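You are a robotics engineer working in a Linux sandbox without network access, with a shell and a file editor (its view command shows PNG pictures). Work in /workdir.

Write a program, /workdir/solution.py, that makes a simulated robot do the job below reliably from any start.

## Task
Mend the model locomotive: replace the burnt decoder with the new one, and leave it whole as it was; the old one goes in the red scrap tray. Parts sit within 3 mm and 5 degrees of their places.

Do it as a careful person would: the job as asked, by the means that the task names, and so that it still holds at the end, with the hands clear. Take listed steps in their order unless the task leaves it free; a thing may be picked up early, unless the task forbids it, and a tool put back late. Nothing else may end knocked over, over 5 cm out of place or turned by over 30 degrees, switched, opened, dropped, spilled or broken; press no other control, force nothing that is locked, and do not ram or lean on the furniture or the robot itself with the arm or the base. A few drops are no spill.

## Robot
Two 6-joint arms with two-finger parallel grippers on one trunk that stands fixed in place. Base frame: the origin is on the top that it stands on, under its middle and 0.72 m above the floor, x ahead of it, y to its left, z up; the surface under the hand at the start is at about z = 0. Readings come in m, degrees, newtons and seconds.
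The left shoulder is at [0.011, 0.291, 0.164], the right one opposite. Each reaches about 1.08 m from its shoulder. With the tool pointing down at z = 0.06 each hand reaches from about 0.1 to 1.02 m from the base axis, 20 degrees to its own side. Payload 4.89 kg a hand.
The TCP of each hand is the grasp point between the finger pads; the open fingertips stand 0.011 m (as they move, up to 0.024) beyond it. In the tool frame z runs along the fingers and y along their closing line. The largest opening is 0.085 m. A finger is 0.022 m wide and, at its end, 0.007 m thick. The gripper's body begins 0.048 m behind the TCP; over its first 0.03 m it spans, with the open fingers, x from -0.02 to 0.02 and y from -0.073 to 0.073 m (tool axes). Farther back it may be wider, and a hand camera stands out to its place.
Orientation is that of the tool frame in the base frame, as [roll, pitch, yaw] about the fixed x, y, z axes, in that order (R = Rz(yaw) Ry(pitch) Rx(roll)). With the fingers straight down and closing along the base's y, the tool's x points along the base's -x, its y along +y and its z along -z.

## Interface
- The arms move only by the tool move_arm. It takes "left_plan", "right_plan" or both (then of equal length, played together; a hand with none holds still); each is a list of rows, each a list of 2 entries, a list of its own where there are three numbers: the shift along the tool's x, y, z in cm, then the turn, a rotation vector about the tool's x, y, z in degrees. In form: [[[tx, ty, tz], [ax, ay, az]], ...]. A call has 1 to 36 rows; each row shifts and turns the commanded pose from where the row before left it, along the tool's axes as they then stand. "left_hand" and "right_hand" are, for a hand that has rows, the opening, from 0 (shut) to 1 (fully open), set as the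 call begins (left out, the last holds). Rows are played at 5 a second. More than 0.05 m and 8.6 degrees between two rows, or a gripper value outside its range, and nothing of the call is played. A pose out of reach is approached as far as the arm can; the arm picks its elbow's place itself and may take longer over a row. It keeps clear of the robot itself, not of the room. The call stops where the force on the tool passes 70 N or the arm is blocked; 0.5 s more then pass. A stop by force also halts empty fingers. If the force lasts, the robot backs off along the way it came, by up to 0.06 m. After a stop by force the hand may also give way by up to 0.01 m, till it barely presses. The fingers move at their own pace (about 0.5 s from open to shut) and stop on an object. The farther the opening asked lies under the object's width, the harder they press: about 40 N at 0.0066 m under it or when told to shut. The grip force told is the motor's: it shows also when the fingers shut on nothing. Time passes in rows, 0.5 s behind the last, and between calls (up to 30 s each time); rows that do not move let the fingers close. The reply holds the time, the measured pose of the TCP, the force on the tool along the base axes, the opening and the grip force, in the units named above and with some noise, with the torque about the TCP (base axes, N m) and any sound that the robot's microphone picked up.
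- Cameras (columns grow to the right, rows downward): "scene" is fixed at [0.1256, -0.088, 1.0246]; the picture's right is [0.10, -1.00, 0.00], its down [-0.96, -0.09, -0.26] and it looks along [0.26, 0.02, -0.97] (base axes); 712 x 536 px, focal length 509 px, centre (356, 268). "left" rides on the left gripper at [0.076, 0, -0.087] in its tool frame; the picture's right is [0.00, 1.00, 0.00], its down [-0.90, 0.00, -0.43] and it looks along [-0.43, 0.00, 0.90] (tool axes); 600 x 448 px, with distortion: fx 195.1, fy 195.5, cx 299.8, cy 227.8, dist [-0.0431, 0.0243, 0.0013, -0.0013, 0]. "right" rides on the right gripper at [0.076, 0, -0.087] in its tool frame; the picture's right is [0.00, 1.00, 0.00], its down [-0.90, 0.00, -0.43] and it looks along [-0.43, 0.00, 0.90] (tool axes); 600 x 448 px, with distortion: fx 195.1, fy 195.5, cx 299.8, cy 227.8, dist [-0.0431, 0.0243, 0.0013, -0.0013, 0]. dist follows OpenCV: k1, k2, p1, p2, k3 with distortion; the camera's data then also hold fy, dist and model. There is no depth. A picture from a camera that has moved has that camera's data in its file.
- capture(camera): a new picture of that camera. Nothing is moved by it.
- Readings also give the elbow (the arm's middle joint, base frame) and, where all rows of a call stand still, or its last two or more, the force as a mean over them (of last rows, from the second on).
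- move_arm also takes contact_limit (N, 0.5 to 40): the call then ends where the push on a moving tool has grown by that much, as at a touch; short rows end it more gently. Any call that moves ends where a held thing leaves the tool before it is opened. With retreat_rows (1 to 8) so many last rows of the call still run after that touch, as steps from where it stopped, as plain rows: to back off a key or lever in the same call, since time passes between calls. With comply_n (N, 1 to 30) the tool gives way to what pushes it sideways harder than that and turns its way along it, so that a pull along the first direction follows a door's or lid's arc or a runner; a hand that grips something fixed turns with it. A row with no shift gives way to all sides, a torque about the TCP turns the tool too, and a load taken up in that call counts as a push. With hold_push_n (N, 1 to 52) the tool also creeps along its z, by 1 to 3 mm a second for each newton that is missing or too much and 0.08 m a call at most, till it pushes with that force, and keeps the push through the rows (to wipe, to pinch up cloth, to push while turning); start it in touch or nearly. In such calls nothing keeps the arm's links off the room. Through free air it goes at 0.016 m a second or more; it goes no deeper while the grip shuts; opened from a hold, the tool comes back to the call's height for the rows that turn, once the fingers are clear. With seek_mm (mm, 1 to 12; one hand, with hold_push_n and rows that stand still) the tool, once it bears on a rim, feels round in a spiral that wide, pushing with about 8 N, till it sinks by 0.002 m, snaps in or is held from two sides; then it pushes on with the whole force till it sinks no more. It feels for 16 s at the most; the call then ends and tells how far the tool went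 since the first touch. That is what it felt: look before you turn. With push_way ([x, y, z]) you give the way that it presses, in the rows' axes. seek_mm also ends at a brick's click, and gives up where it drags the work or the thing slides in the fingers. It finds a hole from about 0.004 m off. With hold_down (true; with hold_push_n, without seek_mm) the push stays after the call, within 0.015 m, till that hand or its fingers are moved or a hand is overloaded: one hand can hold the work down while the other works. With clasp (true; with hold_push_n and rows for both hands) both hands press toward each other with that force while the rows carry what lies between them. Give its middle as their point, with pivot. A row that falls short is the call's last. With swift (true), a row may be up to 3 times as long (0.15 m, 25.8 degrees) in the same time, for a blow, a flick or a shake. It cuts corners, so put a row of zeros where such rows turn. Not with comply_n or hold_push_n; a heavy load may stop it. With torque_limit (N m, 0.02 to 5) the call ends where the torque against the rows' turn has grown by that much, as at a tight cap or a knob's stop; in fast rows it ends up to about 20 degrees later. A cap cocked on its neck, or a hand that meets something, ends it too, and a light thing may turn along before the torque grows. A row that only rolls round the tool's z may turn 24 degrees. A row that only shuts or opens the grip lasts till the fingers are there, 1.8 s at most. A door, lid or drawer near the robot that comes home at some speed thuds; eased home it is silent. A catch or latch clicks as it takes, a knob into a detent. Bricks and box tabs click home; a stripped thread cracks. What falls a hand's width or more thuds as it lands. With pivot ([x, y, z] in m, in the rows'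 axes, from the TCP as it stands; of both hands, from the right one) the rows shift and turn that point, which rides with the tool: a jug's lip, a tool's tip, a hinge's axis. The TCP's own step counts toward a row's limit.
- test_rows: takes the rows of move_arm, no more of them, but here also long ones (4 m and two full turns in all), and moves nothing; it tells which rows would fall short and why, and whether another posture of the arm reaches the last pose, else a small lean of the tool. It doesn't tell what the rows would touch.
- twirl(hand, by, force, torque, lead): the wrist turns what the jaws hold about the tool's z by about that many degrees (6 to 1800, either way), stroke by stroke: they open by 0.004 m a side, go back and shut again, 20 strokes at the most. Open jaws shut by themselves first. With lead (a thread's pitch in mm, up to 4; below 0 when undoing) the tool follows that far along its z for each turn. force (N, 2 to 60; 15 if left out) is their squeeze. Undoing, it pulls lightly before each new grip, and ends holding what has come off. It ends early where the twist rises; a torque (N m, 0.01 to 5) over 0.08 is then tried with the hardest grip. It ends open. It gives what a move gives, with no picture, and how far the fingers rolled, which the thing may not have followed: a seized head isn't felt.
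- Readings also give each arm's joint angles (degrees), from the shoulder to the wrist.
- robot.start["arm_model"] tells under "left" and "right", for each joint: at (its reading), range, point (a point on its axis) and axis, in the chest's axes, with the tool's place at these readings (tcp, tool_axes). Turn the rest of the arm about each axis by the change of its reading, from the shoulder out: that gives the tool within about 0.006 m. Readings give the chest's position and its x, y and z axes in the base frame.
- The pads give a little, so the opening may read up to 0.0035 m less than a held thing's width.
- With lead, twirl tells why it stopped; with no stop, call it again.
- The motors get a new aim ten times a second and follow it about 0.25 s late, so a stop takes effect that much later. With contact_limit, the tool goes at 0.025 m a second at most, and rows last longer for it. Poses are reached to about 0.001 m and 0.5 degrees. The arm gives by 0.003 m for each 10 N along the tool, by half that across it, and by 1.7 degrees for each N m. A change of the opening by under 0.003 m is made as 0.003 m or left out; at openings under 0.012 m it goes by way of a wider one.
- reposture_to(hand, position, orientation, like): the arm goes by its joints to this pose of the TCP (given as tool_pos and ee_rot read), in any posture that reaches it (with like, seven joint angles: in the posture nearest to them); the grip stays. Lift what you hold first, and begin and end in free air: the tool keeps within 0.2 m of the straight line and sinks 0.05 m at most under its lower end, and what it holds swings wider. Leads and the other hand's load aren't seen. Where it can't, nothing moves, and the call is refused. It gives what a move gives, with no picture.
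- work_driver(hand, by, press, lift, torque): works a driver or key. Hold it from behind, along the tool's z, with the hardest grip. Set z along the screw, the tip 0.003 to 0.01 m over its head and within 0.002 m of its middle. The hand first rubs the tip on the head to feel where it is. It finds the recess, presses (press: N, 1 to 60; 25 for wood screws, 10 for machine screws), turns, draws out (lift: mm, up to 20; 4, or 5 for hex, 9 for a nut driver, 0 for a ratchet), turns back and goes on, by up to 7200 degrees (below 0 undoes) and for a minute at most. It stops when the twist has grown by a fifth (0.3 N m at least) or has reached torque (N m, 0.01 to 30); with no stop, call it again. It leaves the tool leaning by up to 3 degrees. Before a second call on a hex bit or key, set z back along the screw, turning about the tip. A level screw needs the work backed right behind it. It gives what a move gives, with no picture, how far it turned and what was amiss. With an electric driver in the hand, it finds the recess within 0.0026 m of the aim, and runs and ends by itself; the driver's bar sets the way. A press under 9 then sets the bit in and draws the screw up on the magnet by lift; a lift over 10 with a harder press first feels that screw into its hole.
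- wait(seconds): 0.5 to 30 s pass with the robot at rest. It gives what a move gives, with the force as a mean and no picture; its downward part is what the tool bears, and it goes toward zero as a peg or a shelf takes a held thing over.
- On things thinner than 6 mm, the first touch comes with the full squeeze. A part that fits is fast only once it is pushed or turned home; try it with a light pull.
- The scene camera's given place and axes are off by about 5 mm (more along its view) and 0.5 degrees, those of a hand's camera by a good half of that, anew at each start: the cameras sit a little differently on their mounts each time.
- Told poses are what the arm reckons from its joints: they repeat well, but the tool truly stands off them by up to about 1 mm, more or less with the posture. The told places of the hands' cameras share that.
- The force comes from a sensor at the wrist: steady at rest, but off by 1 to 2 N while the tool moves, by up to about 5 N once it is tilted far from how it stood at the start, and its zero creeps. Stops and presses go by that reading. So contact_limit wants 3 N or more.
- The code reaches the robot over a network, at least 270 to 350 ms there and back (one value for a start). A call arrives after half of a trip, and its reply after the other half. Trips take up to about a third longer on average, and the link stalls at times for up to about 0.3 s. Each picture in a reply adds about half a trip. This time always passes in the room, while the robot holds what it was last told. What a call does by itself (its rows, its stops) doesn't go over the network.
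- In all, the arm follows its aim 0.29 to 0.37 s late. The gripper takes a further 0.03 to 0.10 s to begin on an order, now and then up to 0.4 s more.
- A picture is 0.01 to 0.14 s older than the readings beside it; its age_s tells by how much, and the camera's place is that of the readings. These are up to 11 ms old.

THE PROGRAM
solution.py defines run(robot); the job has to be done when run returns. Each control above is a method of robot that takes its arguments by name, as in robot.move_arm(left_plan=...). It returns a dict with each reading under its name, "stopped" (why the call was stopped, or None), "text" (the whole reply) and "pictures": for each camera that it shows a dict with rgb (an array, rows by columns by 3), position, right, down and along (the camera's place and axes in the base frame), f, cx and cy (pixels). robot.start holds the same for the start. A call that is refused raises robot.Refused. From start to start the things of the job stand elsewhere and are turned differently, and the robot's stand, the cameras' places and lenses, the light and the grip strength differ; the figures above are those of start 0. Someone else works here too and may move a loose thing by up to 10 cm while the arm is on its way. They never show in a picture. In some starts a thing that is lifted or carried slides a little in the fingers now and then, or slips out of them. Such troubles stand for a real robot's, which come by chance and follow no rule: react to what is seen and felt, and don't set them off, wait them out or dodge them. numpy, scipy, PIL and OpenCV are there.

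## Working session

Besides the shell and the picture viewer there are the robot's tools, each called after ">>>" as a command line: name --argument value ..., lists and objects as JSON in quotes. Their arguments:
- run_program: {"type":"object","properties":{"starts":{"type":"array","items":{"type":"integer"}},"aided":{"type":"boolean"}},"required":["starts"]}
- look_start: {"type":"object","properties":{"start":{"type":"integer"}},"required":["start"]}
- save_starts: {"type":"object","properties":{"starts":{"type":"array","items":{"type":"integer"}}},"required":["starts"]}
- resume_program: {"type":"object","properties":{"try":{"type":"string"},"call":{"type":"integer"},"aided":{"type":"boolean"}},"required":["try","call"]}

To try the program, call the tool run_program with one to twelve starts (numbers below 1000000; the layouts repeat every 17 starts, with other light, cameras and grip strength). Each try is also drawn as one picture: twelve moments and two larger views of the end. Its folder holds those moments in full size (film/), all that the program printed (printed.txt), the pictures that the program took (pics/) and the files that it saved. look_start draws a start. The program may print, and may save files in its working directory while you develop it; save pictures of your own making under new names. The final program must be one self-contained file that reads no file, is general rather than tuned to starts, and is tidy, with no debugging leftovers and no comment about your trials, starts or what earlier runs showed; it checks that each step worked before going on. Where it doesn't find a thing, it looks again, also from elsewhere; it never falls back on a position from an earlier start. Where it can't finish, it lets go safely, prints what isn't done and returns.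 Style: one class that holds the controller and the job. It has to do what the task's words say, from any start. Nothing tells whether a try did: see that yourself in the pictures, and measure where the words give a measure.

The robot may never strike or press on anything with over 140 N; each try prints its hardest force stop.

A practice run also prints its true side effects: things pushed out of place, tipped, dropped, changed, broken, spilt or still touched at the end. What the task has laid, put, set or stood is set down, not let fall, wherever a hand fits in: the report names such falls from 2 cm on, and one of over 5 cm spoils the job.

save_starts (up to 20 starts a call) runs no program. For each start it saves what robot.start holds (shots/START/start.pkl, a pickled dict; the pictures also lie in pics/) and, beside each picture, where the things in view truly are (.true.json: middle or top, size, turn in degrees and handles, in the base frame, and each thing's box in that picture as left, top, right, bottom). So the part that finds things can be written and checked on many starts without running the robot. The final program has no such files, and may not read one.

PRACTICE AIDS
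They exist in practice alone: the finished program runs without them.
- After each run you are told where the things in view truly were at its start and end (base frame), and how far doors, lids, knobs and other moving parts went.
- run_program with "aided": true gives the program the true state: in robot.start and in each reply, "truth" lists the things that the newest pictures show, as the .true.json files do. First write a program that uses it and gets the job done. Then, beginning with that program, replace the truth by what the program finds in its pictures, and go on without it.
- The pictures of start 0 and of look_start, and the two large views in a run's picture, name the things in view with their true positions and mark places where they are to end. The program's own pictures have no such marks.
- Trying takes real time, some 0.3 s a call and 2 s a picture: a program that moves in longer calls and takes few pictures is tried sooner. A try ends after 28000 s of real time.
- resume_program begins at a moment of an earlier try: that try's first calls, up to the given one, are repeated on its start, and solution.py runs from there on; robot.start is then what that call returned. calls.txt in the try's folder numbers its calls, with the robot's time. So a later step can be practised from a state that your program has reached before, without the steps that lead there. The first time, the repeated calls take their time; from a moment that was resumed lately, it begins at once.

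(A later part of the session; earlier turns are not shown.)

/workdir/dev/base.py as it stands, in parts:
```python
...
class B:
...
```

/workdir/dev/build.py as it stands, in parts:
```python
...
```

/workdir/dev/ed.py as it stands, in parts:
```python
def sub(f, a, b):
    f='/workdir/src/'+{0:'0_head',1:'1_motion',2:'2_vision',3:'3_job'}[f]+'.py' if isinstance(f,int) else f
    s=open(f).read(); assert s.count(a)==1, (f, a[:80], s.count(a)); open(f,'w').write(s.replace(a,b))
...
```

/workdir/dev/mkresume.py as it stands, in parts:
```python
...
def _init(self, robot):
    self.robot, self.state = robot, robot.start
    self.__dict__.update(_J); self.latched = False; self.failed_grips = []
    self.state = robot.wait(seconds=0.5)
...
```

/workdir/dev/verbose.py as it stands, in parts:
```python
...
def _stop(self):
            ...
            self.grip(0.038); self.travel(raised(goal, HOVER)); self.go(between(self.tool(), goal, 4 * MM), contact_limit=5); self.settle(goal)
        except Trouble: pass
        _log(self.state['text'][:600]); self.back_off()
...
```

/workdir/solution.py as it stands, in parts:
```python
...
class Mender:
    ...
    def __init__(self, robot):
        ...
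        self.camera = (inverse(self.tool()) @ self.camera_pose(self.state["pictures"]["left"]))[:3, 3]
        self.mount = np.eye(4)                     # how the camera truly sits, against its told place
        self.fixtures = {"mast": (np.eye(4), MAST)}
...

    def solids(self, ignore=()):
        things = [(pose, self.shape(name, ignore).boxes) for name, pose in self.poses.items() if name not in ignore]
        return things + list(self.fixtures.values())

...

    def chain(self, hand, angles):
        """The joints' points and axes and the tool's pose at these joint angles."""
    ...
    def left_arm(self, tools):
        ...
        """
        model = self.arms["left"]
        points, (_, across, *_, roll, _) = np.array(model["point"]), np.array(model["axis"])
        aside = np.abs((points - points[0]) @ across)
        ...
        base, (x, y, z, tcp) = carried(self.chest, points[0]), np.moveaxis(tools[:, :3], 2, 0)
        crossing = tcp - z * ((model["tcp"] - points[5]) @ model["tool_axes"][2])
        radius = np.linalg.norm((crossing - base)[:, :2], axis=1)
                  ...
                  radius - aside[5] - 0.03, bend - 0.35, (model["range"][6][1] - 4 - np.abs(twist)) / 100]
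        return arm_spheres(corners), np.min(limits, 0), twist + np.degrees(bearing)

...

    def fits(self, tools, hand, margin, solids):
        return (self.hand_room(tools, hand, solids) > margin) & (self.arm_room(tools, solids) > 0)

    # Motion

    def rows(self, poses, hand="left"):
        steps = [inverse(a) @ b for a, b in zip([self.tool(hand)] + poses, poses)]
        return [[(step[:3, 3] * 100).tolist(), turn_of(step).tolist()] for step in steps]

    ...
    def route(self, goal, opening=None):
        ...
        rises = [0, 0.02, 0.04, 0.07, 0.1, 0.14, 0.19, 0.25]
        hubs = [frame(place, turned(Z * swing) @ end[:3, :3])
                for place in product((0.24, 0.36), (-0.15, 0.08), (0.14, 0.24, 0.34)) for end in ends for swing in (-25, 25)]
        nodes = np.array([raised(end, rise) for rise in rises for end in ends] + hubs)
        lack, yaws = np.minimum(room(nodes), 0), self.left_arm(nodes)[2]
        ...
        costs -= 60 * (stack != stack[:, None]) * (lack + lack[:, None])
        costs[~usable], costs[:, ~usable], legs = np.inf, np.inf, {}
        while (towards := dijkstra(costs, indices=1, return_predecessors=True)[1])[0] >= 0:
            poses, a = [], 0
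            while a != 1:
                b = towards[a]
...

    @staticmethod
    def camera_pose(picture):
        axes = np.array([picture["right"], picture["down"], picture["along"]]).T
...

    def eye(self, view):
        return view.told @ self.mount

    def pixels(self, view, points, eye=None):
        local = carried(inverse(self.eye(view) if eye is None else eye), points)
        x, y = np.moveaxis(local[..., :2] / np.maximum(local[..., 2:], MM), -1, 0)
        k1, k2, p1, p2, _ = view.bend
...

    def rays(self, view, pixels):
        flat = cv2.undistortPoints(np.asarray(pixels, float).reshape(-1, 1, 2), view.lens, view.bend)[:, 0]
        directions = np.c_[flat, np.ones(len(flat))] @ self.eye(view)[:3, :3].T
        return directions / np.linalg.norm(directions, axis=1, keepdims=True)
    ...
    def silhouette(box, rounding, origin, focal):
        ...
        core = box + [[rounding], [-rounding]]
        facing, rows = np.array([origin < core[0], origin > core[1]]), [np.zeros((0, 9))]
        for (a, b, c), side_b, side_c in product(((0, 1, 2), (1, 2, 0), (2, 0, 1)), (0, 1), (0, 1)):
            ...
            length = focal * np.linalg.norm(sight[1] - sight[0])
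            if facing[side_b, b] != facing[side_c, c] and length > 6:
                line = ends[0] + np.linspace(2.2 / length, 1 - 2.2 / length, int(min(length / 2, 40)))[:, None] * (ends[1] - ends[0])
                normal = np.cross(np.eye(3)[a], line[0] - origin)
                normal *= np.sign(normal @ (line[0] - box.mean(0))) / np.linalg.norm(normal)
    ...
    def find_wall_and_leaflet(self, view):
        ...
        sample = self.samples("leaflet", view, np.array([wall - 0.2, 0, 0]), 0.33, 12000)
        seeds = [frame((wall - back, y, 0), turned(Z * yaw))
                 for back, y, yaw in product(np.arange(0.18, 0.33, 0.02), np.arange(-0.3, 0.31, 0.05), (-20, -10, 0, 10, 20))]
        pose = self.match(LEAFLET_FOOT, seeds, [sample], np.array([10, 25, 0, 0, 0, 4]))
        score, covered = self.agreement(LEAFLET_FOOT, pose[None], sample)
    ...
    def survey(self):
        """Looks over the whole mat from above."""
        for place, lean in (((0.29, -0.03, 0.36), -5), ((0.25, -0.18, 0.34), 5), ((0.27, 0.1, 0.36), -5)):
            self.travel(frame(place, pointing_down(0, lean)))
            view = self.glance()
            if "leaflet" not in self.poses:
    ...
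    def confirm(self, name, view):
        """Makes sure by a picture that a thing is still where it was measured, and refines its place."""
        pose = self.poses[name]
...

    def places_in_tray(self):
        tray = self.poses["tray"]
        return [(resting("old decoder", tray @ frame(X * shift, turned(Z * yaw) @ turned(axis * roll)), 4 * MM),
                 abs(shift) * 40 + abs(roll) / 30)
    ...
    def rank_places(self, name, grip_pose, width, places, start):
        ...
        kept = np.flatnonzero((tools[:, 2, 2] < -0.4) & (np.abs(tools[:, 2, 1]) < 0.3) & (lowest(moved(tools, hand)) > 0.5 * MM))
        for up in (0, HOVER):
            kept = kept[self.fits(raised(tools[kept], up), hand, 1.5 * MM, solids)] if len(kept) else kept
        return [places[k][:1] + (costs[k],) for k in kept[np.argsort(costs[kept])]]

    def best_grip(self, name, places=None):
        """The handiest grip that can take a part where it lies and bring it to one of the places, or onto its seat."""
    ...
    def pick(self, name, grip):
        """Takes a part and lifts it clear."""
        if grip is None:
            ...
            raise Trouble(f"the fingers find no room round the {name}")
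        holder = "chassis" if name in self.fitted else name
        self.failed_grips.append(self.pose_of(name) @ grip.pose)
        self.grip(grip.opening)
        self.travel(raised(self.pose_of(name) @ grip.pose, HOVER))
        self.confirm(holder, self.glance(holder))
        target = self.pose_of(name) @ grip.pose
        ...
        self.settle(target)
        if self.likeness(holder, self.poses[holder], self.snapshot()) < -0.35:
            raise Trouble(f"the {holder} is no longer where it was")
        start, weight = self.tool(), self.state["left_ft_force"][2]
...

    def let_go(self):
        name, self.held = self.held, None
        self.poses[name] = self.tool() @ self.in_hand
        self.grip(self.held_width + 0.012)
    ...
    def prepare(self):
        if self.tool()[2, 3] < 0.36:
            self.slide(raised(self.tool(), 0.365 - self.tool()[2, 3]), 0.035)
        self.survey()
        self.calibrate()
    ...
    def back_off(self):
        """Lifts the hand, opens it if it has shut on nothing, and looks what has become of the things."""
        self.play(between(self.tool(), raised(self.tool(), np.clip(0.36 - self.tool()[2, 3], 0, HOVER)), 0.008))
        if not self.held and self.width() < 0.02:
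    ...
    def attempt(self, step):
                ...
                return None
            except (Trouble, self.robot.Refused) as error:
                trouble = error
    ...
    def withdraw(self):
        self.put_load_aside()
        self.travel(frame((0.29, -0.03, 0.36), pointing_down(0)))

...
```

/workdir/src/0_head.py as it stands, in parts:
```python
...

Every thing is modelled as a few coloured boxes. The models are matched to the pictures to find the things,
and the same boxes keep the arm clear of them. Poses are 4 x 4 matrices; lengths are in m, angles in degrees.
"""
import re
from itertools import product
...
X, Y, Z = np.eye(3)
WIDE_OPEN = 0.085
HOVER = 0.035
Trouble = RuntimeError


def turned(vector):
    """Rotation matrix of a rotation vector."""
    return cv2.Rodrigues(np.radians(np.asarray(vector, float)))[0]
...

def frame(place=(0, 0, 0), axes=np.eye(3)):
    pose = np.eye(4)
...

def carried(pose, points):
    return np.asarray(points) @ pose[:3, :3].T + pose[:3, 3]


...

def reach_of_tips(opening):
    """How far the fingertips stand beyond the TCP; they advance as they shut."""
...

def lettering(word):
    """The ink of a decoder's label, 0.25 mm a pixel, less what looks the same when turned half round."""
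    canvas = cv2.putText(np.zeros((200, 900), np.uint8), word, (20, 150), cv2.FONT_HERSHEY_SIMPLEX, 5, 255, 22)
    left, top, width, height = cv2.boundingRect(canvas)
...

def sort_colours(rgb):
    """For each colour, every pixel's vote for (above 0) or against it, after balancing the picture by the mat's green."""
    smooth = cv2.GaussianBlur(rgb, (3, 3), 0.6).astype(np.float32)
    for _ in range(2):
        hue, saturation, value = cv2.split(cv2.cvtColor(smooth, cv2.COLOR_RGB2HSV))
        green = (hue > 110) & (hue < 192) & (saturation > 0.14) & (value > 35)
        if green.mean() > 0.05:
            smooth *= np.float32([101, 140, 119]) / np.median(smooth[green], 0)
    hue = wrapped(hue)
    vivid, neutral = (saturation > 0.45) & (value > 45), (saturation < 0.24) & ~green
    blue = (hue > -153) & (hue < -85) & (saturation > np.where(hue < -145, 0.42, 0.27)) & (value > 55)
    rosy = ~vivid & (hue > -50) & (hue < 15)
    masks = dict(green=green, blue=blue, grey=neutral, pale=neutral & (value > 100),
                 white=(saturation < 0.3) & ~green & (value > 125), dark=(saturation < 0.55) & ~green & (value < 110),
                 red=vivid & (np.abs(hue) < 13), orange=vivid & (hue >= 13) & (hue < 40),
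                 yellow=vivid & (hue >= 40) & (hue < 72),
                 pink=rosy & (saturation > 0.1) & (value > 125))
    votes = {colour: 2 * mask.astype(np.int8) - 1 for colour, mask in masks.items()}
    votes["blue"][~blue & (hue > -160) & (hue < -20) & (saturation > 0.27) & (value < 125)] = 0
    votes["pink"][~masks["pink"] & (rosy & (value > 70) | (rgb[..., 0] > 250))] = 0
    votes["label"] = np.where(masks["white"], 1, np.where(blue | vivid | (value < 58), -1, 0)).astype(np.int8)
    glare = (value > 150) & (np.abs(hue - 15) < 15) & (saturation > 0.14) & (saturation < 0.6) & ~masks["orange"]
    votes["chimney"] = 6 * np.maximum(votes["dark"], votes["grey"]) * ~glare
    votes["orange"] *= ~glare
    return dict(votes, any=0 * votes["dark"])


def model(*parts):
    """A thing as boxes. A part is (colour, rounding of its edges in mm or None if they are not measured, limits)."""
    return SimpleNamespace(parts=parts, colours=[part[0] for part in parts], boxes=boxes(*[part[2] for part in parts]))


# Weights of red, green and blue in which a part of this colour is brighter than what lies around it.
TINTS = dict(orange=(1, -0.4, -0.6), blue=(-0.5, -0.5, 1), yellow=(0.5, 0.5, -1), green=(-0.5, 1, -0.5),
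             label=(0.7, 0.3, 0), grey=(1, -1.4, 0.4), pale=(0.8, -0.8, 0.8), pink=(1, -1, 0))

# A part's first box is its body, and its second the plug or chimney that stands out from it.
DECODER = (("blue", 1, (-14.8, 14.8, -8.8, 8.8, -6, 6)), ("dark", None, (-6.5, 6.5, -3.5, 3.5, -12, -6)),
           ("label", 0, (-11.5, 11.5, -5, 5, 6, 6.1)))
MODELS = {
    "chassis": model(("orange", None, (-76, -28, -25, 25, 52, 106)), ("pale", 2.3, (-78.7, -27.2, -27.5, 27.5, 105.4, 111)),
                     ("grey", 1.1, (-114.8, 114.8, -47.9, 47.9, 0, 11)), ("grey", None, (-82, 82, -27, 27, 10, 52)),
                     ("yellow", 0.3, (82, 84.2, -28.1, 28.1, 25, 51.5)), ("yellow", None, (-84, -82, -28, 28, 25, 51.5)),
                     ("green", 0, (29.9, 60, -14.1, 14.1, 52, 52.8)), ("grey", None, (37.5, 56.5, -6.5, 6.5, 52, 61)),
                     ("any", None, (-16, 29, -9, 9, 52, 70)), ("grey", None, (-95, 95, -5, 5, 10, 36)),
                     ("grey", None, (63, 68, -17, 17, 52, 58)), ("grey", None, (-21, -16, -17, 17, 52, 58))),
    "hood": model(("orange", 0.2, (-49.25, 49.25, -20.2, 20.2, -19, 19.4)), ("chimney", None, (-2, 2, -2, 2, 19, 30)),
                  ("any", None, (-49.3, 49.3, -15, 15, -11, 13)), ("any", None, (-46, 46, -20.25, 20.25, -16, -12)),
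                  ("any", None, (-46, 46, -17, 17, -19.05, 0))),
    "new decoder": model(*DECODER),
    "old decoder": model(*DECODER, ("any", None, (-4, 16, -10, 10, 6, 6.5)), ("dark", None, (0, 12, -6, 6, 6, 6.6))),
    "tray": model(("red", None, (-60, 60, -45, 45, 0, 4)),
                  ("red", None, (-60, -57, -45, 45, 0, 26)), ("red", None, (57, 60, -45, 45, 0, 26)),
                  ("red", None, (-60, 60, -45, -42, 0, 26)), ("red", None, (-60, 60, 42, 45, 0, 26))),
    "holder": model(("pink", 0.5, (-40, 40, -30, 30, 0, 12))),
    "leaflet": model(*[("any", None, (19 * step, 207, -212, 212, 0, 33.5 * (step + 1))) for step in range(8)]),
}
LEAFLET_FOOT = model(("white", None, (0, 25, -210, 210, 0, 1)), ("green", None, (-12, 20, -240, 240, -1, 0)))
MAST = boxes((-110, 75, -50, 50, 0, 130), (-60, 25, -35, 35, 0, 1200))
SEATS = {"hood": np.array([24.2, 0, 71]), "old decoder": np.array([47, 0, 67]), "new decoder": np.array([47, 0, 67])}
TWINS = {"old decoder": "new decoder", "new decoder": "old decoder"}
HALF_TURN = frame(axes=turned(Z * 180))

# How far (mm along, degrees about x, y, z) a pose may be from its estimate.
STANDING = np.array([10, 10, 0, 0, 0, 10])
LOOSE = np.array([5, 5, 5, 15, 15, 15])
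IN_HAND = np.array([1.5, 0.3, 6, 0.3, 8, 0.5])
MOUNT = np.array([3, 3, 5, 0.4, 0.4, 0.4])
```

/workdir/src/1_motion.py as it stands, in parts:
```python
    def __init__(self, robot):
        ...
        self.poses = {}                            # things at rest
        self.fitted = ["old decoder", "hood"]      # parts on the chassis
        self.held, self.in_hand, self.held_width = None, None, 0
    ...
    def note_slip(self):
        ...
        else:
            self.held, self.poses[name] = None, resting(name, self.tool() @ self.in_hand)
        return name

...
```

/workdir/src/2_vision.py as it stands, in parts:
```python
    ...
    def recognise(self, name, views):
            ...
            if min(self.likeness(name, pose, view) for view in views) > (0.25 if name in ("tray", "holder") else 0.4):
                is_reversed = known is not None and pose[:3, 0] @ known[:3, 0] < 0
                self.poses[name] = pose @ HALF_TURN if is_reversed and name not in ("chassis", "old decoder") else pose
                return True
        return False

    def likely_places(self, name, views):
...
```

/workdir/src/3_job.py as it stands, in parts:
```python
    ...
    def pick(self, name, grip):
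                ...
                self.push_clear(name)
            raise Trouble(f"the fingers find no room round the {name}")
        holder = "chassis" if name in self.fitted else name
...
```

```bash
cd /workdir && cp -r src src_v2 && python3 - <<'E'
exec(open('/workdir/dev/ed.py').read())
import re
# ---- head
sub(0,'''Every thing is modelled as a few coloured boxes. The models are matched to the pictures to find the things,
and the same boxes keep the arm clear of them. Poses are 4 x 4 matrices; lengths are in m, angles in degrees.
''','''Every thing is modelled as a few coloured boxes. The models are matched to the pictures to find the things,
and the same boxes keep the arm clear of them. A step that goes wrong raises RuntimeError and is begun afresh
from what is then seen. Poses are 4 x 4 matrices; lengths are in m and angles in degrees, unless noted.
''')
sub(0,'''WIDE_OPEN = 0.085
HOVER = 0.035
Trouble = RuntimeError


def turned''','''WIDE_OPEN = 0.085
HOVER = 0.035  # the height over a grip or a place from which the hand comes straight down


# Poses

def turned''')
sub(0,'''def frame(place''','''def frame(place''')
sub(0,'''def carried(pose, points):
''','''def carried(pose, points):
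    """Points of a thing's own frame, as they lie when it has that pose."""
''')
sub(0,'''def reach_of_tips(opening):''','''# Shapes and clearance

def reach_of_tips(opening):''')
sub(0,'''def lettering(word):''','''# Looks

def lettering(word):''')
cut(0,'def sort_colours(rgb):','def model(*parts):','''def sort_colours(rgb):
    """For each colour, every pixel's vote for (above 0) or against it, with the picture balanced by the mat's green."""
    smooth = cv2.GaussianBlur(rgb, (3, 3), 0.6).astype(np.float32)
    for _ in range(2):
        hue, saturation, value = cv2.split(cv2.cvtColor(smooth, cv2.COLOR_RGB2HSV))
        green = (hue > 110) & (hue < 192) & (saturation > 0.14) & (value > 35)
        if green.mean() > 0.05:
            smooth *= np.float32([101, 140, 119]) / np.median(smooth[green], 0)
    hue = wrapped(hue)
    vivid, neutral = (saturation > 0.45) & (value > 45), (saturation < 0.24) & ~green
    blue = (hue > -153) & (hue < -85) & (saturation > np.where(hue < -145, 0.42, 0.27)) & (value > 55)
    rosy = ~vivid & (hue > -50) & (hue < 15)
    masks = dict(green=green, blue=blue, grey=neutral, pale=neutral & (value > 100),
                 white=(saturation < 0.3) & ~green & (value > 125), dark=(saturation < 0.55) & ~green & (value < 110),
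                 red=vivid & (np.abs(hue) < 13), orange=vivid & (hue >= 13) & (hue < 40),
                 yellow=vivid & (hue >= 40) & (hue < 72), pink=rosy & (saturation > 0.1) & (value > 125))
    votes = {colour: 2 * mask.astype(np.int8) - 1 for colour, mask in masks.items()}

    # Pixels in deep shade or in glare abstain; the small chimney counts sixfold, as it tells the hood's top.
    glare = (value > 150) & (np.abs(hue - 15) < 15) & (saturation > 0.14) & (saturation < 0.6) & ~masks["orange"]
    votes["blue"][~blue & (hue > -160) & (hue < -20) & (saturation > 0.27) & (value < 125)] = 0
    votes["pink"][~masks["pink"] & (rosy & (value > 70) | (rgb[..., 0] > 250))] = 0
    votes["orange"][glare] = 0
    votes["chimney"] = 6 * np.maximum(votes["dark"], votes["grey"]) * ~glare
    votes["label"] = np.where(masks["white"], 1, np.where(blue | vivid | (value < 58), -1, 0)).astype(np.int8)
    return dict(votes, any=0 * votes["dark"])


''')
cut(0,'def model(*parts):',None,'''def model(*parts):
    """A thing as boxes. A part is (colour, rounding of its edges in mm or None if they are not measured, limits)."""
    return SimpleNamespace(parts=parts, colours=[part[0] for part in parts], boxes=boxes(*[part[2] for part in parts]))


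# Weights of red, green and blue in which a part of this colour is brighter than what lies around it.
TINTS = dict(orange=(1, -0.4, -0.6), blue=(-0.5, -0.5, 1), yellow=(0.5, 0.5, -1), green=(-0.5, 1, -0.5),
             label=(0.7, 0.3, 0), grey=(1, -1.4, 0.4), pale=(0.8, -0.8, 0.8), pink=(1, -1, 0))

# A thing is sought by the colour of its first box. The second box of a loose part is what stands out from its body.
DECODER = (("blue", 1, (-14.8, 14.8, -8.8, 8.8, -6, 6)),                            # body
           ("dark", None, (-6.5, 6.5, -3.5, 3.5, -12, -6)),                         # plug
           ("label", 0, (-11.5, 11.5, -5, 5, 6, 6.1)))
MODELS = {
    "chassis": model(("orange", None, (-76, -28, -25, 25, 52, 106)),                # cab
                     ("pale", 2.3, (-78.7, -27.2, -27.5, 27.5, 105.4, 111)),        # roof
                     ("grey", 1.1, (-114.8, 114.8, -47.9, 47.9, 0, 11)),            # stand
                     ("grey", None, (-82, 82, -27, 27, 10, 52)),                    # frame
                     ("yellow", 0.3, (82, 84.2, -28.1, 28.1, 25, 51.5)),            # buffer beams
                     ("yellow", None, (-84, -82, -28, 28, 25, 51.5)),
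                     ("green", 0, (29.9, 60, -14.1, 14.1, 52, 52.8)),               # circuit board
                     ("grey", None, (37.5, 56.5, -6.5, 6.5, 52, 61)),               # socket
                     ("any", None, (-16, 29, -9, 9, 52, 70)),                       # motor
                     ("grey", None, (-95, 95, -5, 5, 10, 36)),                      # couplings
                     ("grey", None, (63, 68, -17, 17, 52, 58)),                     # bars that locate the hood
                     ("grey", None, (-21, -16, -17, 17, 52, 58))),
    "hood": model(("orange", 0.2, (-49.25, 49.25, -20.2, 20.2, -19, 19.4)),
                  ("chimney", None, (-2, 2, -2, 2, 19, 30)),
                  ("any", None, (-49.3, 49.3, -15, 15, -11, 13)),                   # grilles
                  ("any", None, (-46, 46, -20.25, 20.25, -16, -12)),                # stripes
                  ("any", None, (-46, 46, -17, 17, -19.05, 0))),                    # hollow
    "new decoder": model(*DECODER),
    "old decoder": model(*DECODER,
                         ("any", None, (-4, 16, -10, 10, 6, 6.5)),                  # scorch mark
                         ("dark", None, (0, 12, -6, 6, 6, 6.6))),
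    "tray": model(("red", None, (-60, 60, -45, 45, 0, 4)),
                  ("red", None, (-60, -57, -45, 45, 0, 26)), ("red", None, (57, 60, -45, 45, 0, 26)),
                  ("red", None, (-60, 60, -45, -42, 0, 26)), ("red", None, (-60, 60, 42, 45, 0, 26))),
    "holder": model(("pink", 0.5, (-40, 40, -30, 30, 0, 12))),
    "leaflet": model(*[("any", None, (19 * step, 207, -212, 212, 0, 33.5 * (step + 1))) for step in range(8)]),
}
LEAFLET_FOOT = model(("white", None, (0, 25, -210, 210, 0, 1)), ("green", None, (-12, 20, -240, 240, -1, 0)))
MAST = boxes((-110, 75, -50, 50, 0, 130), (-60, 25, -35, 35, 0, 1200))

# Where the parts belong on the chassis, in mm.
SEATS = {"hood": np.array([24.2, 0, 71]), "old decoder": np.array([47, 0, 67]), "new decoder": np.array([47, 0, 67])}
TWINS = {"old decoder": "new decoder", "new decoder": "old decoder"}
HALF_TURN = frame(axes=turned(Z * 180))
LOOKOUT = frame((0.29, -0.03, 0.36), pointing_down(0))

# How far (mm along, degrees about x, y, z) a pose may be from its estimate.
STANDING = np.array([10, 10, 0, 0, 0, 10])
LOOSE = np.array([5, 5, 5, 15, 15, 15])
IN_HAND = np.array([1.5, 0.3, 6, 0.3, 8, 0.5])
MOUNT = np.array([3, 3, 5, 0.4, 0.4, 0.4])
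''')
for k in (1,2,3):
    f='/workdir/src/'+{1:'1_motion',2:'2_vision',3:'3_job'}[k]+'.py'; s=open(f).read(); open(f,'w').write(s.replace('raise Trouble','raise RuntimeError'))
E
sed -i 's/except Trouble/except RuntimeError/' dev/*.py; awk 'length>120{print FILENAME":"FNR": "$0}' src/*.py
```

```text
src/1_motion.py:90:         corners = [base + aside[1] * right, elbow + aside[1] * right, elbow + aside[3] * right, wrist + aside[4] * right,
src/1_motion.py:93:         limits = [np.sum((elbow - base) * ahead, 1) + 0.55 * upper, upper + fore - 0.015 - span[:, 0], span[:, 0] - 0.14,
src/1_motion.py:100:         finger = [(x, pad + 0.0035, tip - back, 0.0035) for x in (-0.0075, 0, 0.0075) for back in (0.0035, 0.011, 0.019)]
src/1_motion.py:192:                 for place in product((0.24, 0.36), (-0.15, 0.08), (0.14, 0.24, 0.34)) for end in ends for swing in (-25, 25)]
src/2_vision.py:10:         lens = np.array([[picture["f"], 0, picture["cx"]], [0, picture.get("fy", picture["f"]), picture["cy"]], [0, 0, 1]])
src/2_vision.py:11:         return SimpleNamespace(rgb=picture["rgb"].astype(np.float32), colours=sort_colours(picture["rgb"]), told=self.camera_pose(picture),
src/2_vision.py:12:                                lens=lens, bend=np.array(picture.get("dist", np.zeros(5)), float), gripper=screens, tool=self.tool(),
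src/2_vision.py:93:         return origin, rays[keep], {colour: votes[spots[keep, 1], spots[keep, 0]] for colour, votes in view.colours.items()}
src/2_vision.py:164:                 line = ends[0] + np.linspace(2.2 / length, 1 - 2.2 / length, int(min(length / 2, 40)))[:, None] * (ends[1] - ends[0])
src/2_vision.py:175:         profile = np.mean([cv2.remap(image, np.float32(grid + k * tangents), None, cv2.INTER_CUBIC) for k in (-0.8, 0, 0.8)], 0)
src/2_vision.py:195:             return np.concatenate([np.sum(self.pixels(view, carried(thing, rows[:, :3]), view.told @ camera) * rows[:, 3:5], 1)
src/2_vision.py:254:         return [place for k, place in enumerate(places) if all(np.linalg.norm(place - other) > 0.015 for other in places[:k])]
src/2_vision.py:276:                 across = min((np.eye(3) - np.outer(ray, ray) for ray in rays), key=lambda m: np.linalg.norm(m @ (place - origin)))
src/2_vision.py:289:                  for back, y, yaw in product(np.arange(0.18, 0.33, 0.02), np.arange(-0.3, 0.31, 0.05), (-20, -10, 0, 10, 20))]
src/2_vision.py:331:                 options.append((4 * far + lean / 40 - novelty / 50, frame(point - sight * distance * far - axes @ self.camera, axes)))
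src/3_job.py:7:             return points[(np.abs(points[:, 0] - aside) < 0.011 + slack) & (np.abs(depth - 0.018 - points[:, 2]) < 0.018 + slack)]
src/3_job.py:24:                 at_pads, at_knuckles = (depth - body[np.abs(body[:, 0] - aside) < side, 2].min() for side in (0.011, 0.02))
src/3_job.py:58:         rests = [(resting(name, frame(axes=turned(axis * roll))), abs(roll) / 10) for roll in rolls if abs(roll) < now + 12]
src/3_job.py:61:         retakes = np.array([self.next_grip(pose, error) for pose, _ in places for error in (-14, 0, 14)]).reshape(-1, 4, 4)
src/3_job.py:63:         return [(pose, cost + 4 * (not handy)) for (pose, cost), handy in zip(places, is_handy) if handy or tilt(pose) > 1]
src/3_job.py:80:         costs = costs + (np.degrees(np.arccos(-tools[:, 2, 2].clip(-1, 1))) / 40) ** 2 + np.abs(yaws[1:] - yaws[0]) / 120
src/3_job.py:81:         kept = np.flatnonzero((tools[:, 2, 2] < -0.4) & (np.abs(tools[:, 2, 1]) < 0.3) & (lowest(moved(tools, hand)) > 0.5 * MM))
src/3_job.py:99:                     onward = [(None, 0)] if places is None else self.rank_places(name, grip.pose, grip.width, places, tools[0])
src/3_job.py:101:                         failures = sum(np.less(apart(tools[0], other), (0.015, 25)).all() for other in self.failed_grips)
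```

```bash
cd /workdir && python3 - <<'E'
exec(open('/workdir/dev/ed.py').read())
# ---- motion
sub(1,'''        self.mount = np.eye(4)                     # how''','''        self.mount = np.eye(4)                     # how''')
sub(1,'''    def solids(self, ignore=()):
''','''    def solids(self, ignore=()):
        """The pose and the boxes of all that stands in the arm's way."""
''')
sub(1,'''        model = self.arms["left"]
        points, (_, across, *_, roll, _) = np.array(model["point"]), np.array(model["axis"])''','''        arm = self.arms["left"]
        points, (_, across, *_, roll, _) = np.array(arm["point"]), np.array(arm["axis"])''')
sub(1,'''((model["tcp"] - points[5]) @ model["tool_axes"][2])''','''((arm["tcp"] - points[5]) @ arm["tool_axes"][2])''')
cut(1,'        corners = [base + aside[1] * right','        return arm_spheres(corners), np.min','''        corners = [base + aside[1] * right, elbow + aside[1] * right, elbow + aside[3] * right,
                   wrist + aside[4] * right, wrist + aside[5] * right, crossing, tcp - 0.105 * z]
        twist = np.degrees(np.arctan2(-np.sum(link * y, 1), -np.sum(link * x, 1)))
        limits = [np.sum((elbow - base) * ahead, 1) + 0.55 * upper,     # leaning back
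                  upper + fore - 0.015 - span[:, 0],                    # stretched out
                  span[:, 0] - 0.14,                                    # folded up
                  radius - aside[5] - 0.03,                             # over its own base
                  bend - 0.35,                                          # wrist straight
                  (arm["range"][6][1] - 4 - np.abs(twist)) / 100]       # wrist wound up
''')
sub(1,'''        finger = [(x, pad + 0.0035, tip - back, 0.0035) for x in (-0.0075, 0, 0.0075) for back in (0.0035, 0.011, 0.019)]
''','''        finger = [(x, pad + 0.0035, tip - back, 0.0035)
                  for x in (-0.0075, 0, 0.0075) for back in (0.0035, 0.011, 0.019)]
''')
sub(1,'''    def fits(self, tools, hand, margin, solids):
''','''    def fits(self, tools, hand, margin, solids):
        """Whether hand and arm are clear at each pose."""
''')
sub(1,'''    def rows(self, poses, hand="left"):
''','''    def rows(self, poses, hand="left"):
        """The controller's rows for a way through the poses."""
''')
sub(1,'''        hubs = [frame(place, turned(Z * swing) @ end[:3, :3])
                for place in product((0.24, 0.36), (-0.15, 0.08), (0.14, 0.24, 0.34)) for end in ends for swing in (-25, 25)]
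''','''        hubs = [frame(place, turned(Z * swing) @ end[:3, :3]) for place, end, swing
                in product(product((0.24, 0.36), (-0.15, 0.08), (0.14, 0.24, 0.34)), ends, (-25, 25))]
''')
sub(1,'''        costs[~usable], costs[:, ~usable], legs = np.inf, np.inf, {}
        while''','''        costs[~usable], costs[:, ~usable], legs = np.inf, np.inf, {}

        # The legs of the cheapest way are checked one by one; a blocked leg is struck out and the way sought anew.
        while''')
# ---- vision
cut(2,'        lens = np.array([[picture["f"]','    @staticmethod\n    def camera_pose','''        lens = [[picture["f"], 0, picture["cx"]], [0, picture.get("fy", picture["f"]), picture["cy"]], [0, 0, 1]]
        return SimpleNamespace(rgb=picture["rgb"].astype(np.float32), colours=sort_colours(picture["rgb"]),
                               told=self.camera_pose(picture), tool=self.tool(), gripper=screens,
                               lens=np.array(lens, float), bend=np.array(picture.get("dist", np.zeros(5)), float),
                               load=self.held and (self.held, self.tool() @ self.in_hand))

''')
sub(2,'''    def eye(self, view):
''','''    def eye(self, view):
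        """The camera's true pose in a picture."""
''')
sub(2,'''    def pixels(self, view, points, eye=None):
''','''    def pixels(self, view, points, eye=None):
        """Where points show in a picture."""
''')
sub(2,'''    def rays(self, view, pixels):
''','''    def rays(self, view, pixels):
        """The directions in which the pixels look."""
''')
sub(2,'''        return origin, rays[keep], {colour: votes[spots[keep, 1], spots[keep, 0]] for colour, votes in view.colours.items()}
''','''        columns, rows = spots[keep].T
        return origin, rays[keep], {colour: votes[rows, columns] for colour, votes in view.colours.items()}
''')
sub(2,'''        facing, rows = np.array([origin < core[0], origin > core[1]]), [np.zeros((0, 9))]''','''        in_sight, rows = np.array([origin < core[0], origin > core[1]]), [np.zeros((0, 9))]''')
sub(2,'''            if facing[side_b, b] != facing[side_c, c] and length > 6:
                line = ends[0] + np.linspace(2.2 / length, 1 - 2.2 / length, int(min(length / 2, 40)))[:, None] * (ends[1] - ends[0])
''','''            if in_sight[side_b, b] != in_sight[side_c, c] and length > 6:
                inset = (ends[1] - ends[0]) * 2.2 / length
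                line = np.linspace(ends[0] + inset, ends[1] - inset, int(min(length / 2, 40)))
''')
sub(2,'''        profile = np.mean([cv2.remap(image, np.float32(grid + k * tangents), None, cv2.INTER_CUBIC) for k in (-0.8, 0, 0.8)], 0)
''','''        profile = np.mean([cv2.remap(image, np.float32(grid + aside * tangents), None, cv2.INTER_CUBIC)
                           for aside in (-0.8, 0, 0.8)], 0)
''')
sub(2,'''            return np.concatenate([np.sum(self.pixels(view, carried(thing, rows[:, :3]), view.told @ camera) * rows[:, 3:5], 1)
                                   - rows[:, 5] for view, rows in zip(views, edges)])
''','''            spots = [self.pixels(view, carried(thing, rows[:, :3]), view.told @ camera)
                     for view, rows in zip(views, edges)]
            found = np.vstack(edges)
            return np.sum(np.vstack(spots) * found[:, 3:5], 1) - found[:, 5]
''')
sub(2,'''        return [place for k, place in enumerate(places) if all(np.linalg.norm(place - other) > 0.015 for other in places[:k])]
''','''        return [place for index, place in enumerate(places)
                if all(np.linalg.norm(place - other) > 0.015 for other in places[:index])]
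''')
sub(2,'''                across = min((np.eye(3) - np.outer(ray, ray) for ray in rays), key=lambda m: np.linalg.norm(m @ (place - origin)))
''','''                ray = rays[np.argmax(np.abs(rays @ (place - origin)))]
                across = np.eye(3) - np.outer(ray, ray)
''')
sub(2,'''        seeds = [frame((wall - back, y, 0), turned(Z * yaw))
                 for back, y, yaw in product(np.arange(0.18, 0.33, 0.02), np.arange(-0.3, 0.31, 0.05), (-20, -10, 0, 10, 20))]
''','''        seeds = [frame((wall - back, y, 0), turned(Z * yaw)) for back, y, yaw
                 in product(np.arange(0.18, 0.33, 0.02), np.arange(-0.3, 0.31, 0.05), range(-20, 21, 10))]
''')
sub(2,'''                options.append((4 * far + lean / 40 - novelty / 50, frame(point - sight * distance * far - axes @ self.camera, axes)))
''','''                tool = frame(point - sight * distance * far - axes @ self.camera, axes)
                options.append((4 * far + lean / 40 - novelty / 50, tool))
''')
sub(2,'''        for place, lean in (((0.29, -0.03, 0.36), -5), ((0.25, -0.18, 0.34), 5), ((0.27, 0.1, 0.36), -5)):
            self.travel(frame(place, pointing_down(0, lean)))
''','''        for shift, lean in (((0, 0, 0), -5), ((-0.04, -0.15, -0.02), 5), ((-0.02, 0.13, 0), -5)):
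            self.travel(frame(LOOKOUT[:3, 3] + shift, pointing_down(0, lean)))
''')
sub(2,'''        """Makes sure by a picture that a thing is still where it was measured, and refines its place."""''','''        """Makes sure by a picture that a thing is still where it was, and refines its place; else finds it anew."""''')
sub(2,'''        raise RuntimeError(f"the {name} is no longer where it was")

    def check_load(self, view):
        """Measures how the held thing sits in the fingers; it may have slid."""''','''        self.examine(name, 1)
        raise RuntimeError(f"the {name} was no longer where it had been")

    def check_load(self, view):
        """Measures how the held thing sits in the fingers, as it may have slid. Returns whether it could."""''')
# ---- job
sub(3,'''            return points[(np.abs(points[:, 0] - aside) < 0.011 + slack) & (np.abs(depth - 0.018 - points[:, 2]) < 0.018 + slack)]
''','''            from_pad = np.abs(points[:, ::2] - [aside, depth - 0.018])
            return points[np.all(from_pad < np.add([0.011, 0.018], slack), 1)]
''')
sub(3,'''                at_pads, at_knuckles = (depth - body[np.abs(body[:, 0] - aside) < side, 2].min() for side in (0.011, 0.02))
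''','''                at_pads, at_knuckles = (depth - body[np.abs(body[:, 0] - aside) < half_width, 2].min()
                                        for half_width in (0.011, 0.02))
''')
sub(3,'''        rests = [(resting(name, frame(axes=turned(axis * roll))), abs(roll) / 10) for roll in rolls if abs(roll) < now + 12]
''','''        rests = [(resting(name, frame(axes=turned(axis * roll))), abs(roll) / 10)
                 for roll in rolls if abs(roll) < now + 12]
''')
cut(3,'        retakes = np.array([self.next_grip','    def places_in_tray','''        retakes = np.reshape([self.next_grip(pose, error) for pose, _ in places for error in (-14, 0, 14)], (-1, 4, 4))
        is_handy = self.fits(retakes, self.hand_spheres(0.052), 0.005, self.solids([name])).reshape(-1, 3).all(1)
        return [(pose, cost + 4 * (not handy))
                for (pose, cost), handy in zip(places, is_handy) if handy or tilt(pose) > 1]

''')
sub(3,'''    def places_in_tray(self):
''','''    def places_in_tray(self):
        """Poses, with their costs, for the old decoder on the tray's floor."""
''')
cut(3,'        costs = costs + (np.degrees(np.arccos','        for up in (0, HOVER):','''        slants = np.degrees(np.arccos(-tools[:, 2, 2].clip(-1, 1)))
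        costs = costs + (slants / 40) ** 2 + np.abs(yaws[1:] - yaws[0]) / 120
        kept = np.flatnonzero((slants < 66.5) & (np.abs(tools[:, 2, 1]) < 0.3) & (lowest(moved(tools, hand)) > MM / 2))
''')
sub(3,'''        return [places[k][:1] + (costs[k],) for k in kept[np.argsort(costs[kept])]]''','''        return [(poses[index], costs[index]) for index in kept[np.argsort(costs[kept])]]''')
cut(3,'                    onward = [(None, 0)] if','                    break\n','''                    onward = [(None, 0)]
                    if places is not None:
                        onward = self.rank_places(name, grip.pose, grip.width, places, tools[0])
                    if onward:
                        grip.opening = grip.width + play
                        grip.cost += squeeze + onward[0][1] + 4 * self.nearness_to_failures(tools[0])
                        options.append(grip)
''')
sub(3,'''    def best_grip(self''','''    def nearness_to_failures(self, tool):
        """How many failed grips a tool's pose repeats; one that it only resembles counts for less."""
        return sum(max(0, 1 - np.dot(apart(tool, other), (1 / 0.04, 1 / 45))) for other in self.failed_grips)

    def best_grip(self''')
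sub(3,'''        """Takes a part and lifts it clear."""''','''        """Takes a part and lifts it clear, making sure that it is between the fingers and comes free."""''')
sub(3,'''        holder = "chassis" if name in self.fitted else name
''','''        landmark = "chassis" if name in self.fitted else name
''')
sub(3,'''        self.confirm(holder, self.glance(holder))''','''        self.confirm(landmark, self.glance(landmark))''')
sub(3,'''        if self.likeness(holder, self.poses[holder], self.snapshot()) < -0.35:
            raise RuntimeError(f"the {holder} is no longer where it was")''','''        if self.likeness(landmark, self.poses[landmark], self.snapshot()) < -0.35:
            raise RuntimeError(f"the {landmark} was no longer where it had been")''')
sub(3,'''    def let_go(self):
''','''    def let_go(self):
        """Opens the fingers and lifts them off the part."""
''')
sub(3,'''        if self.tool()[2, 3] < 0.36:
            self.slide(raised(self.tool(), 0.365 - self.tool()[2, 3]), 0.035)
''','''        if self.below_lookout() > 5 * MM:
            self.slide(raised(self.tool(), self.below_lookout()), 0.035)
''')
sub(3,'''np.clip(0.36 - self.tool()[2, 3], 0, HOVER)''','''np.clip(self.below_lookout(), 0, HOVER)''')
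sub(1,'''    def chain(self''','''    def below_lookout(self):
        return LOOKOUT[2, 3] - self.tool()[2, 3]

    def chain(self''')
sub(3,'''self.travel(frame((0.29, -0.03, 0.36), pointing_down(0)))''','''self.travel(LOOKOUT)''')
sub(3,'''            except (Trouble, self.robot.Refused) as error:''','''            except Exception as error:''')
E
awk 'length>120{print FILENAME":"FNR": "$0}' src/*.py; python3 dev/build.py; python3 -m pyflakes solution.py 2>&1 | head; python3 dev/replay.py 018_start18 019_start30 | cut -c1-170
```

```text
1322 lines
python3.13: No module named pyflakes
start18 new [5] T True [314.3, -236.0, 14.6] h14.1 t2.5 [0.313, -0.236, 0.009] -165.0 0 [0.75] 0.3s
start18 hoo [11] T True [359.9, -60.2, 18.5] h-99.5 t0.1 [0.359, -0.06, 0.025] -100.0 0 [0.98] 0.3s
start18 old [18] T True [401.2, -258.9, 14.4] h-88.2 t5.1 [0.4, -0.259, 0.013] -91.0 0 [0.92] 0.3s
start18 old [18, 19] T True [401.1, -258.5, 16.2] h-90.6 t0.7 [0.4, -0.259, 0.013] -91.0 0 [0.92, 0.93] 0.5s
start18 new [20] T True [298.0, -164.0, 8.7] h40.6 t67.0 [0.299, -0.169, 0.009] -165.0 90 [0.81] 0.4s
start18 new [20, 21] T True [298.8, -165.0, 8.2] h15.4 t87.1 [0.299, -0.169, 0.009] -165.0 90 [0.74, 0.81] 0.5s
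start18 new [20, 21, 22] T True [298.9, -165.1, 8.1] h15.4 t87.7 [0.299, -0.169, 0.009] -165.0 90 [0.73, 0.82, 0.83] 0.6s
start18 new [27] T True [339.3, 59.8, 10.4] h-18.9 t41.8 [0.338, 0.057, 0.008] 161.0 43 [0.89] 0.3s
start18 new [27, 28] T True [339.8, 59.8, 9.9] h-19.1 t42.4 [0.338, 0.057, 0.008] 161.0 43 [0.88, 0.92] 0.5s
start18 new [27, 28, 29] T True [339.7, 59.6, 10.4] h-19.1 t43.0 [0.338, 0.057, 0.008] 161.0 43 [0.88, 0.88, 0.87] 0.7s
start18 new [34] T True [341.4, 59.8, 10.6] h-179.7 t1.9 [0.34, 0.06, 0.009] -180.0 0 [0.97] 0.3s
start18 new [34, 35] T True [341.3, 60.3, 11.6] h-179.6 t0.8 [0.34, 0.06, 0.009] -180.0 0 [0.91, 0.94] 0.5s
start18 new [34, 35, 36] T True [341.3, 60.3, 11.6] h-179.5 t1.2 [0.34, 0.06, 0.009] -180.0 0 [0.97, 0.93, 0.95] 0.7s
start18 new [42] T True [217.1, -133.7, 66.5] h-94.9 t0.4 [0.216, -0.134, 0.064] -95.0 0 [0.89] 0.3s
start18 new [42, 43] T True [217.1, -133.4, 66.4] h-94.9 t1.0 [0.216, -0.134, 0.064] -95.0 0 [0.88, 0.98] 0.4s
start18 hoo [44] T True [360.1, -59.5, 19.1] h-99.6 t0.2 [0.359, -0.06, 0.025] -100.0 0 [0.94] 0.2s
start18 hoo [44, 45] T True [360.3, -59.6, 19.0] h-99.5 t0.5 [0.359, -0.06, 0.025] -100.0 0 [0.94, 0.95] 0.4s
start18 hoo [44, 45, 46] T True [360.0, -59.8, 19.1] h-99.4 t0.4 [0.359, -0.06, 0.025] -100.0 0 [0.95, 0.95, 0.91] 0.5s
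start18 hoo [52] T True [219.2, -110.9, 70.7] h-95.0 t0.2 [0.218, -0.111, 0.077] -95.0 0 [0.99] 0.2s
start18 hoo [52, 53] T True [219.2, -110.3, 71.0] h-95.0 t0.3 [0.218, -0.111, 0.077] -95.0 0 [0.98, 0.99] 0.3s
start18 old [54] T True [401.7, -258.2, 14.6] h-88.8 t5.5 [0.4, -0.259, 0.013] -91.0 0 [0.95] 0.2s
start18 old [54, 55] T True [401.3, -258.6, 15.4] h-89.9 t1.9 [0.4, -0.259, 0.013] -91.0 0 [0.95, 0.92] 0.4s
start30 new [5] T True [286.2, -257.2, 9.0] h-48.1 t42.7 [0.285, -0.259, 0.008] -47.0 43 [0.92] 0.2s
start30 hoo [11] T True [340.7, 159.8, 18.6] h-80.2 t0.4 [0.342, 0.16, 0.025] -80.0 0 [0.97] 0.2s
start30 old [18] T True [398.7, -317.9, 14.6] h-92.0 t6.5 [0.401, -0.318, 0.013] -90.0 0 [0.93] 0.2s
start30 old [18, 19] T True [399.6, -317.8, 15.3] h-89.4 t0.8 [0.401, -0.318, 0.013] -90.0 0 [0.95, 0.94] 0.4s
start30 new [20] T True [286.1, -256.7, 9.8] h-47.2 t43.1 [0.285, -0.259, 0.008] -47.0 43 [0.82] 0.2s
start30 new [20, 21] T True [286.3, -256.8, 9.3] h-48.2 t41.7 [0.285, -0.259, 0.008] -47.0 43 [0.85, 0.86] 0.4s
start30 new [20, 21, 22] T True [286.3, -257.1, 9.8] h-48.2 t42.2 [0.285, -0.259, 0.008] -47.0 43 [0.85, 0.83, 0.89] 0.6s
start30 new [27] T True [199.8, -158.0, 11.0] h-40.3 t1.0 [0.201, -0.158, 0.009] -40.0 0 [0.85] 0.2s
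start30 new [27, 28] T True [199.9, -157.9, 11.3] h-40.3 t1.0 [0.201, -0.158, 0.009] -40.0 0 [0.83, 0.94] 0.4s
start30 new [27, 28, 29] T True [199.8, -158.0, 11.2] h-40.2 t0.3 [0.201, -0.158, 0.009] -40.0 0 [0.83, 0.94, 0.79] 0.6s
start30 new [35] T True [327.9, -101.8, 66.5] h-87.4 t1.8 [0.329, -0.102, 0.064] -87.0 0 [0.91] 0.2s
start30 new [35, 36] T True [327.8, -101.8, 66.6] h-87.3 t2.4 [0.329, -0.102, 0.064] -87.0 0 [0.92, 0.95] 0.4s
start30 hoo [37] T True [313.2, 166.9, 25.4] h-167.8 t142.1 [0.279, 0.133, 0.025] -87.0 0 [0.56] 0.2s
start30 hoo [37, 38] T True [277.5, 132.8, 18.7] h-87.5 t1.0 [0.279, 0.133, 0.025] -87.0 0 [0.99, 0.95] 0.3s
start30 hoo [37, 38, 39] T True [277.8, 132.6, 18.6] h-87.4 t1.2 [0.279, 0.133, 0.025] -87.0 0 [0.99, 0.97, 0.91] 0.6s
start30 hoo [45] T True [327.0, -79.6, 70.8] h-87.4 t0.2 [0.328, -0.079, 0.077] -87.0 0 [1.0] 0.2s
start30 hoo [45, 46] T True [326.9, -79.3, 70.8] h-87.4 t0.3 [0.328, -0.079, 0.077] -87.0 0 [0.99, 0.95] 0.4s
start30 old [47] T True [399.9, -317.7, 14.6] h-89.9 t1.2 [0.401, -0.318, 0.013] -90.0 0 [0.93] 0.3s
start30 old [47, 48] T True [399.6, -317.8, 15.3] h-90.1 t1.6 [0.401, -0.318, 0.013] -90.0 0 [0.92, 0.93] 0.4s
```

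```bash
cd /workdir && python3 - <<'E'
exec(open('/workdir/dev/ed.py').read())
sub(1,'''        self.fitted = ["old''','''        self.released = {}                         # parts as the hand last left them
        self.fitted = ["old''')
sub(1,'''            self.held, self.poses[name] = None, resting(name, self.tool() @ self.in_hand)
''','''            self.held = None
            self.poses[name] = self.released[name] = resting(name, self.tool() @ self.in_hand)
''')
sub(3,'''        self.poses[name] = self.tool() @ self.in_hand
''','''        self.poses[name] = self.released[name] = self.tool() @ self.in_hand
''')
sub(2,'''                is_reversed = known is not None and pose[:3, 0] @ known[:3, 0] < 0
                self.poses[name] = pose @ HALF_TURN if is_reversed and name not in ("chassis", "old decoder") else pose
                return True
        return False
''','''                self.poses[name] = self.as_it_pointed(name, pose)
                return True
        return False

    def as_it_pointed(self, name, pose):
        """A thing whose ends look alike is taken to point about the same way as before."""
        former = self.released.get(name, self.poses.get(name, pose))
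        is_reversed = name not in ("chassis", "old decoder") and pose[:3, 0] @ former[:3, 0] < 0
        return pose @ HALF_TURN if is_reversed else pose
''')
sub('/workdir/dev/mkresume.py',"self.failed_grips = []","self.failed_grips = []; self.released = {{}}")
E
python3 dev/build.py -d
```

```text
1404 lines
```

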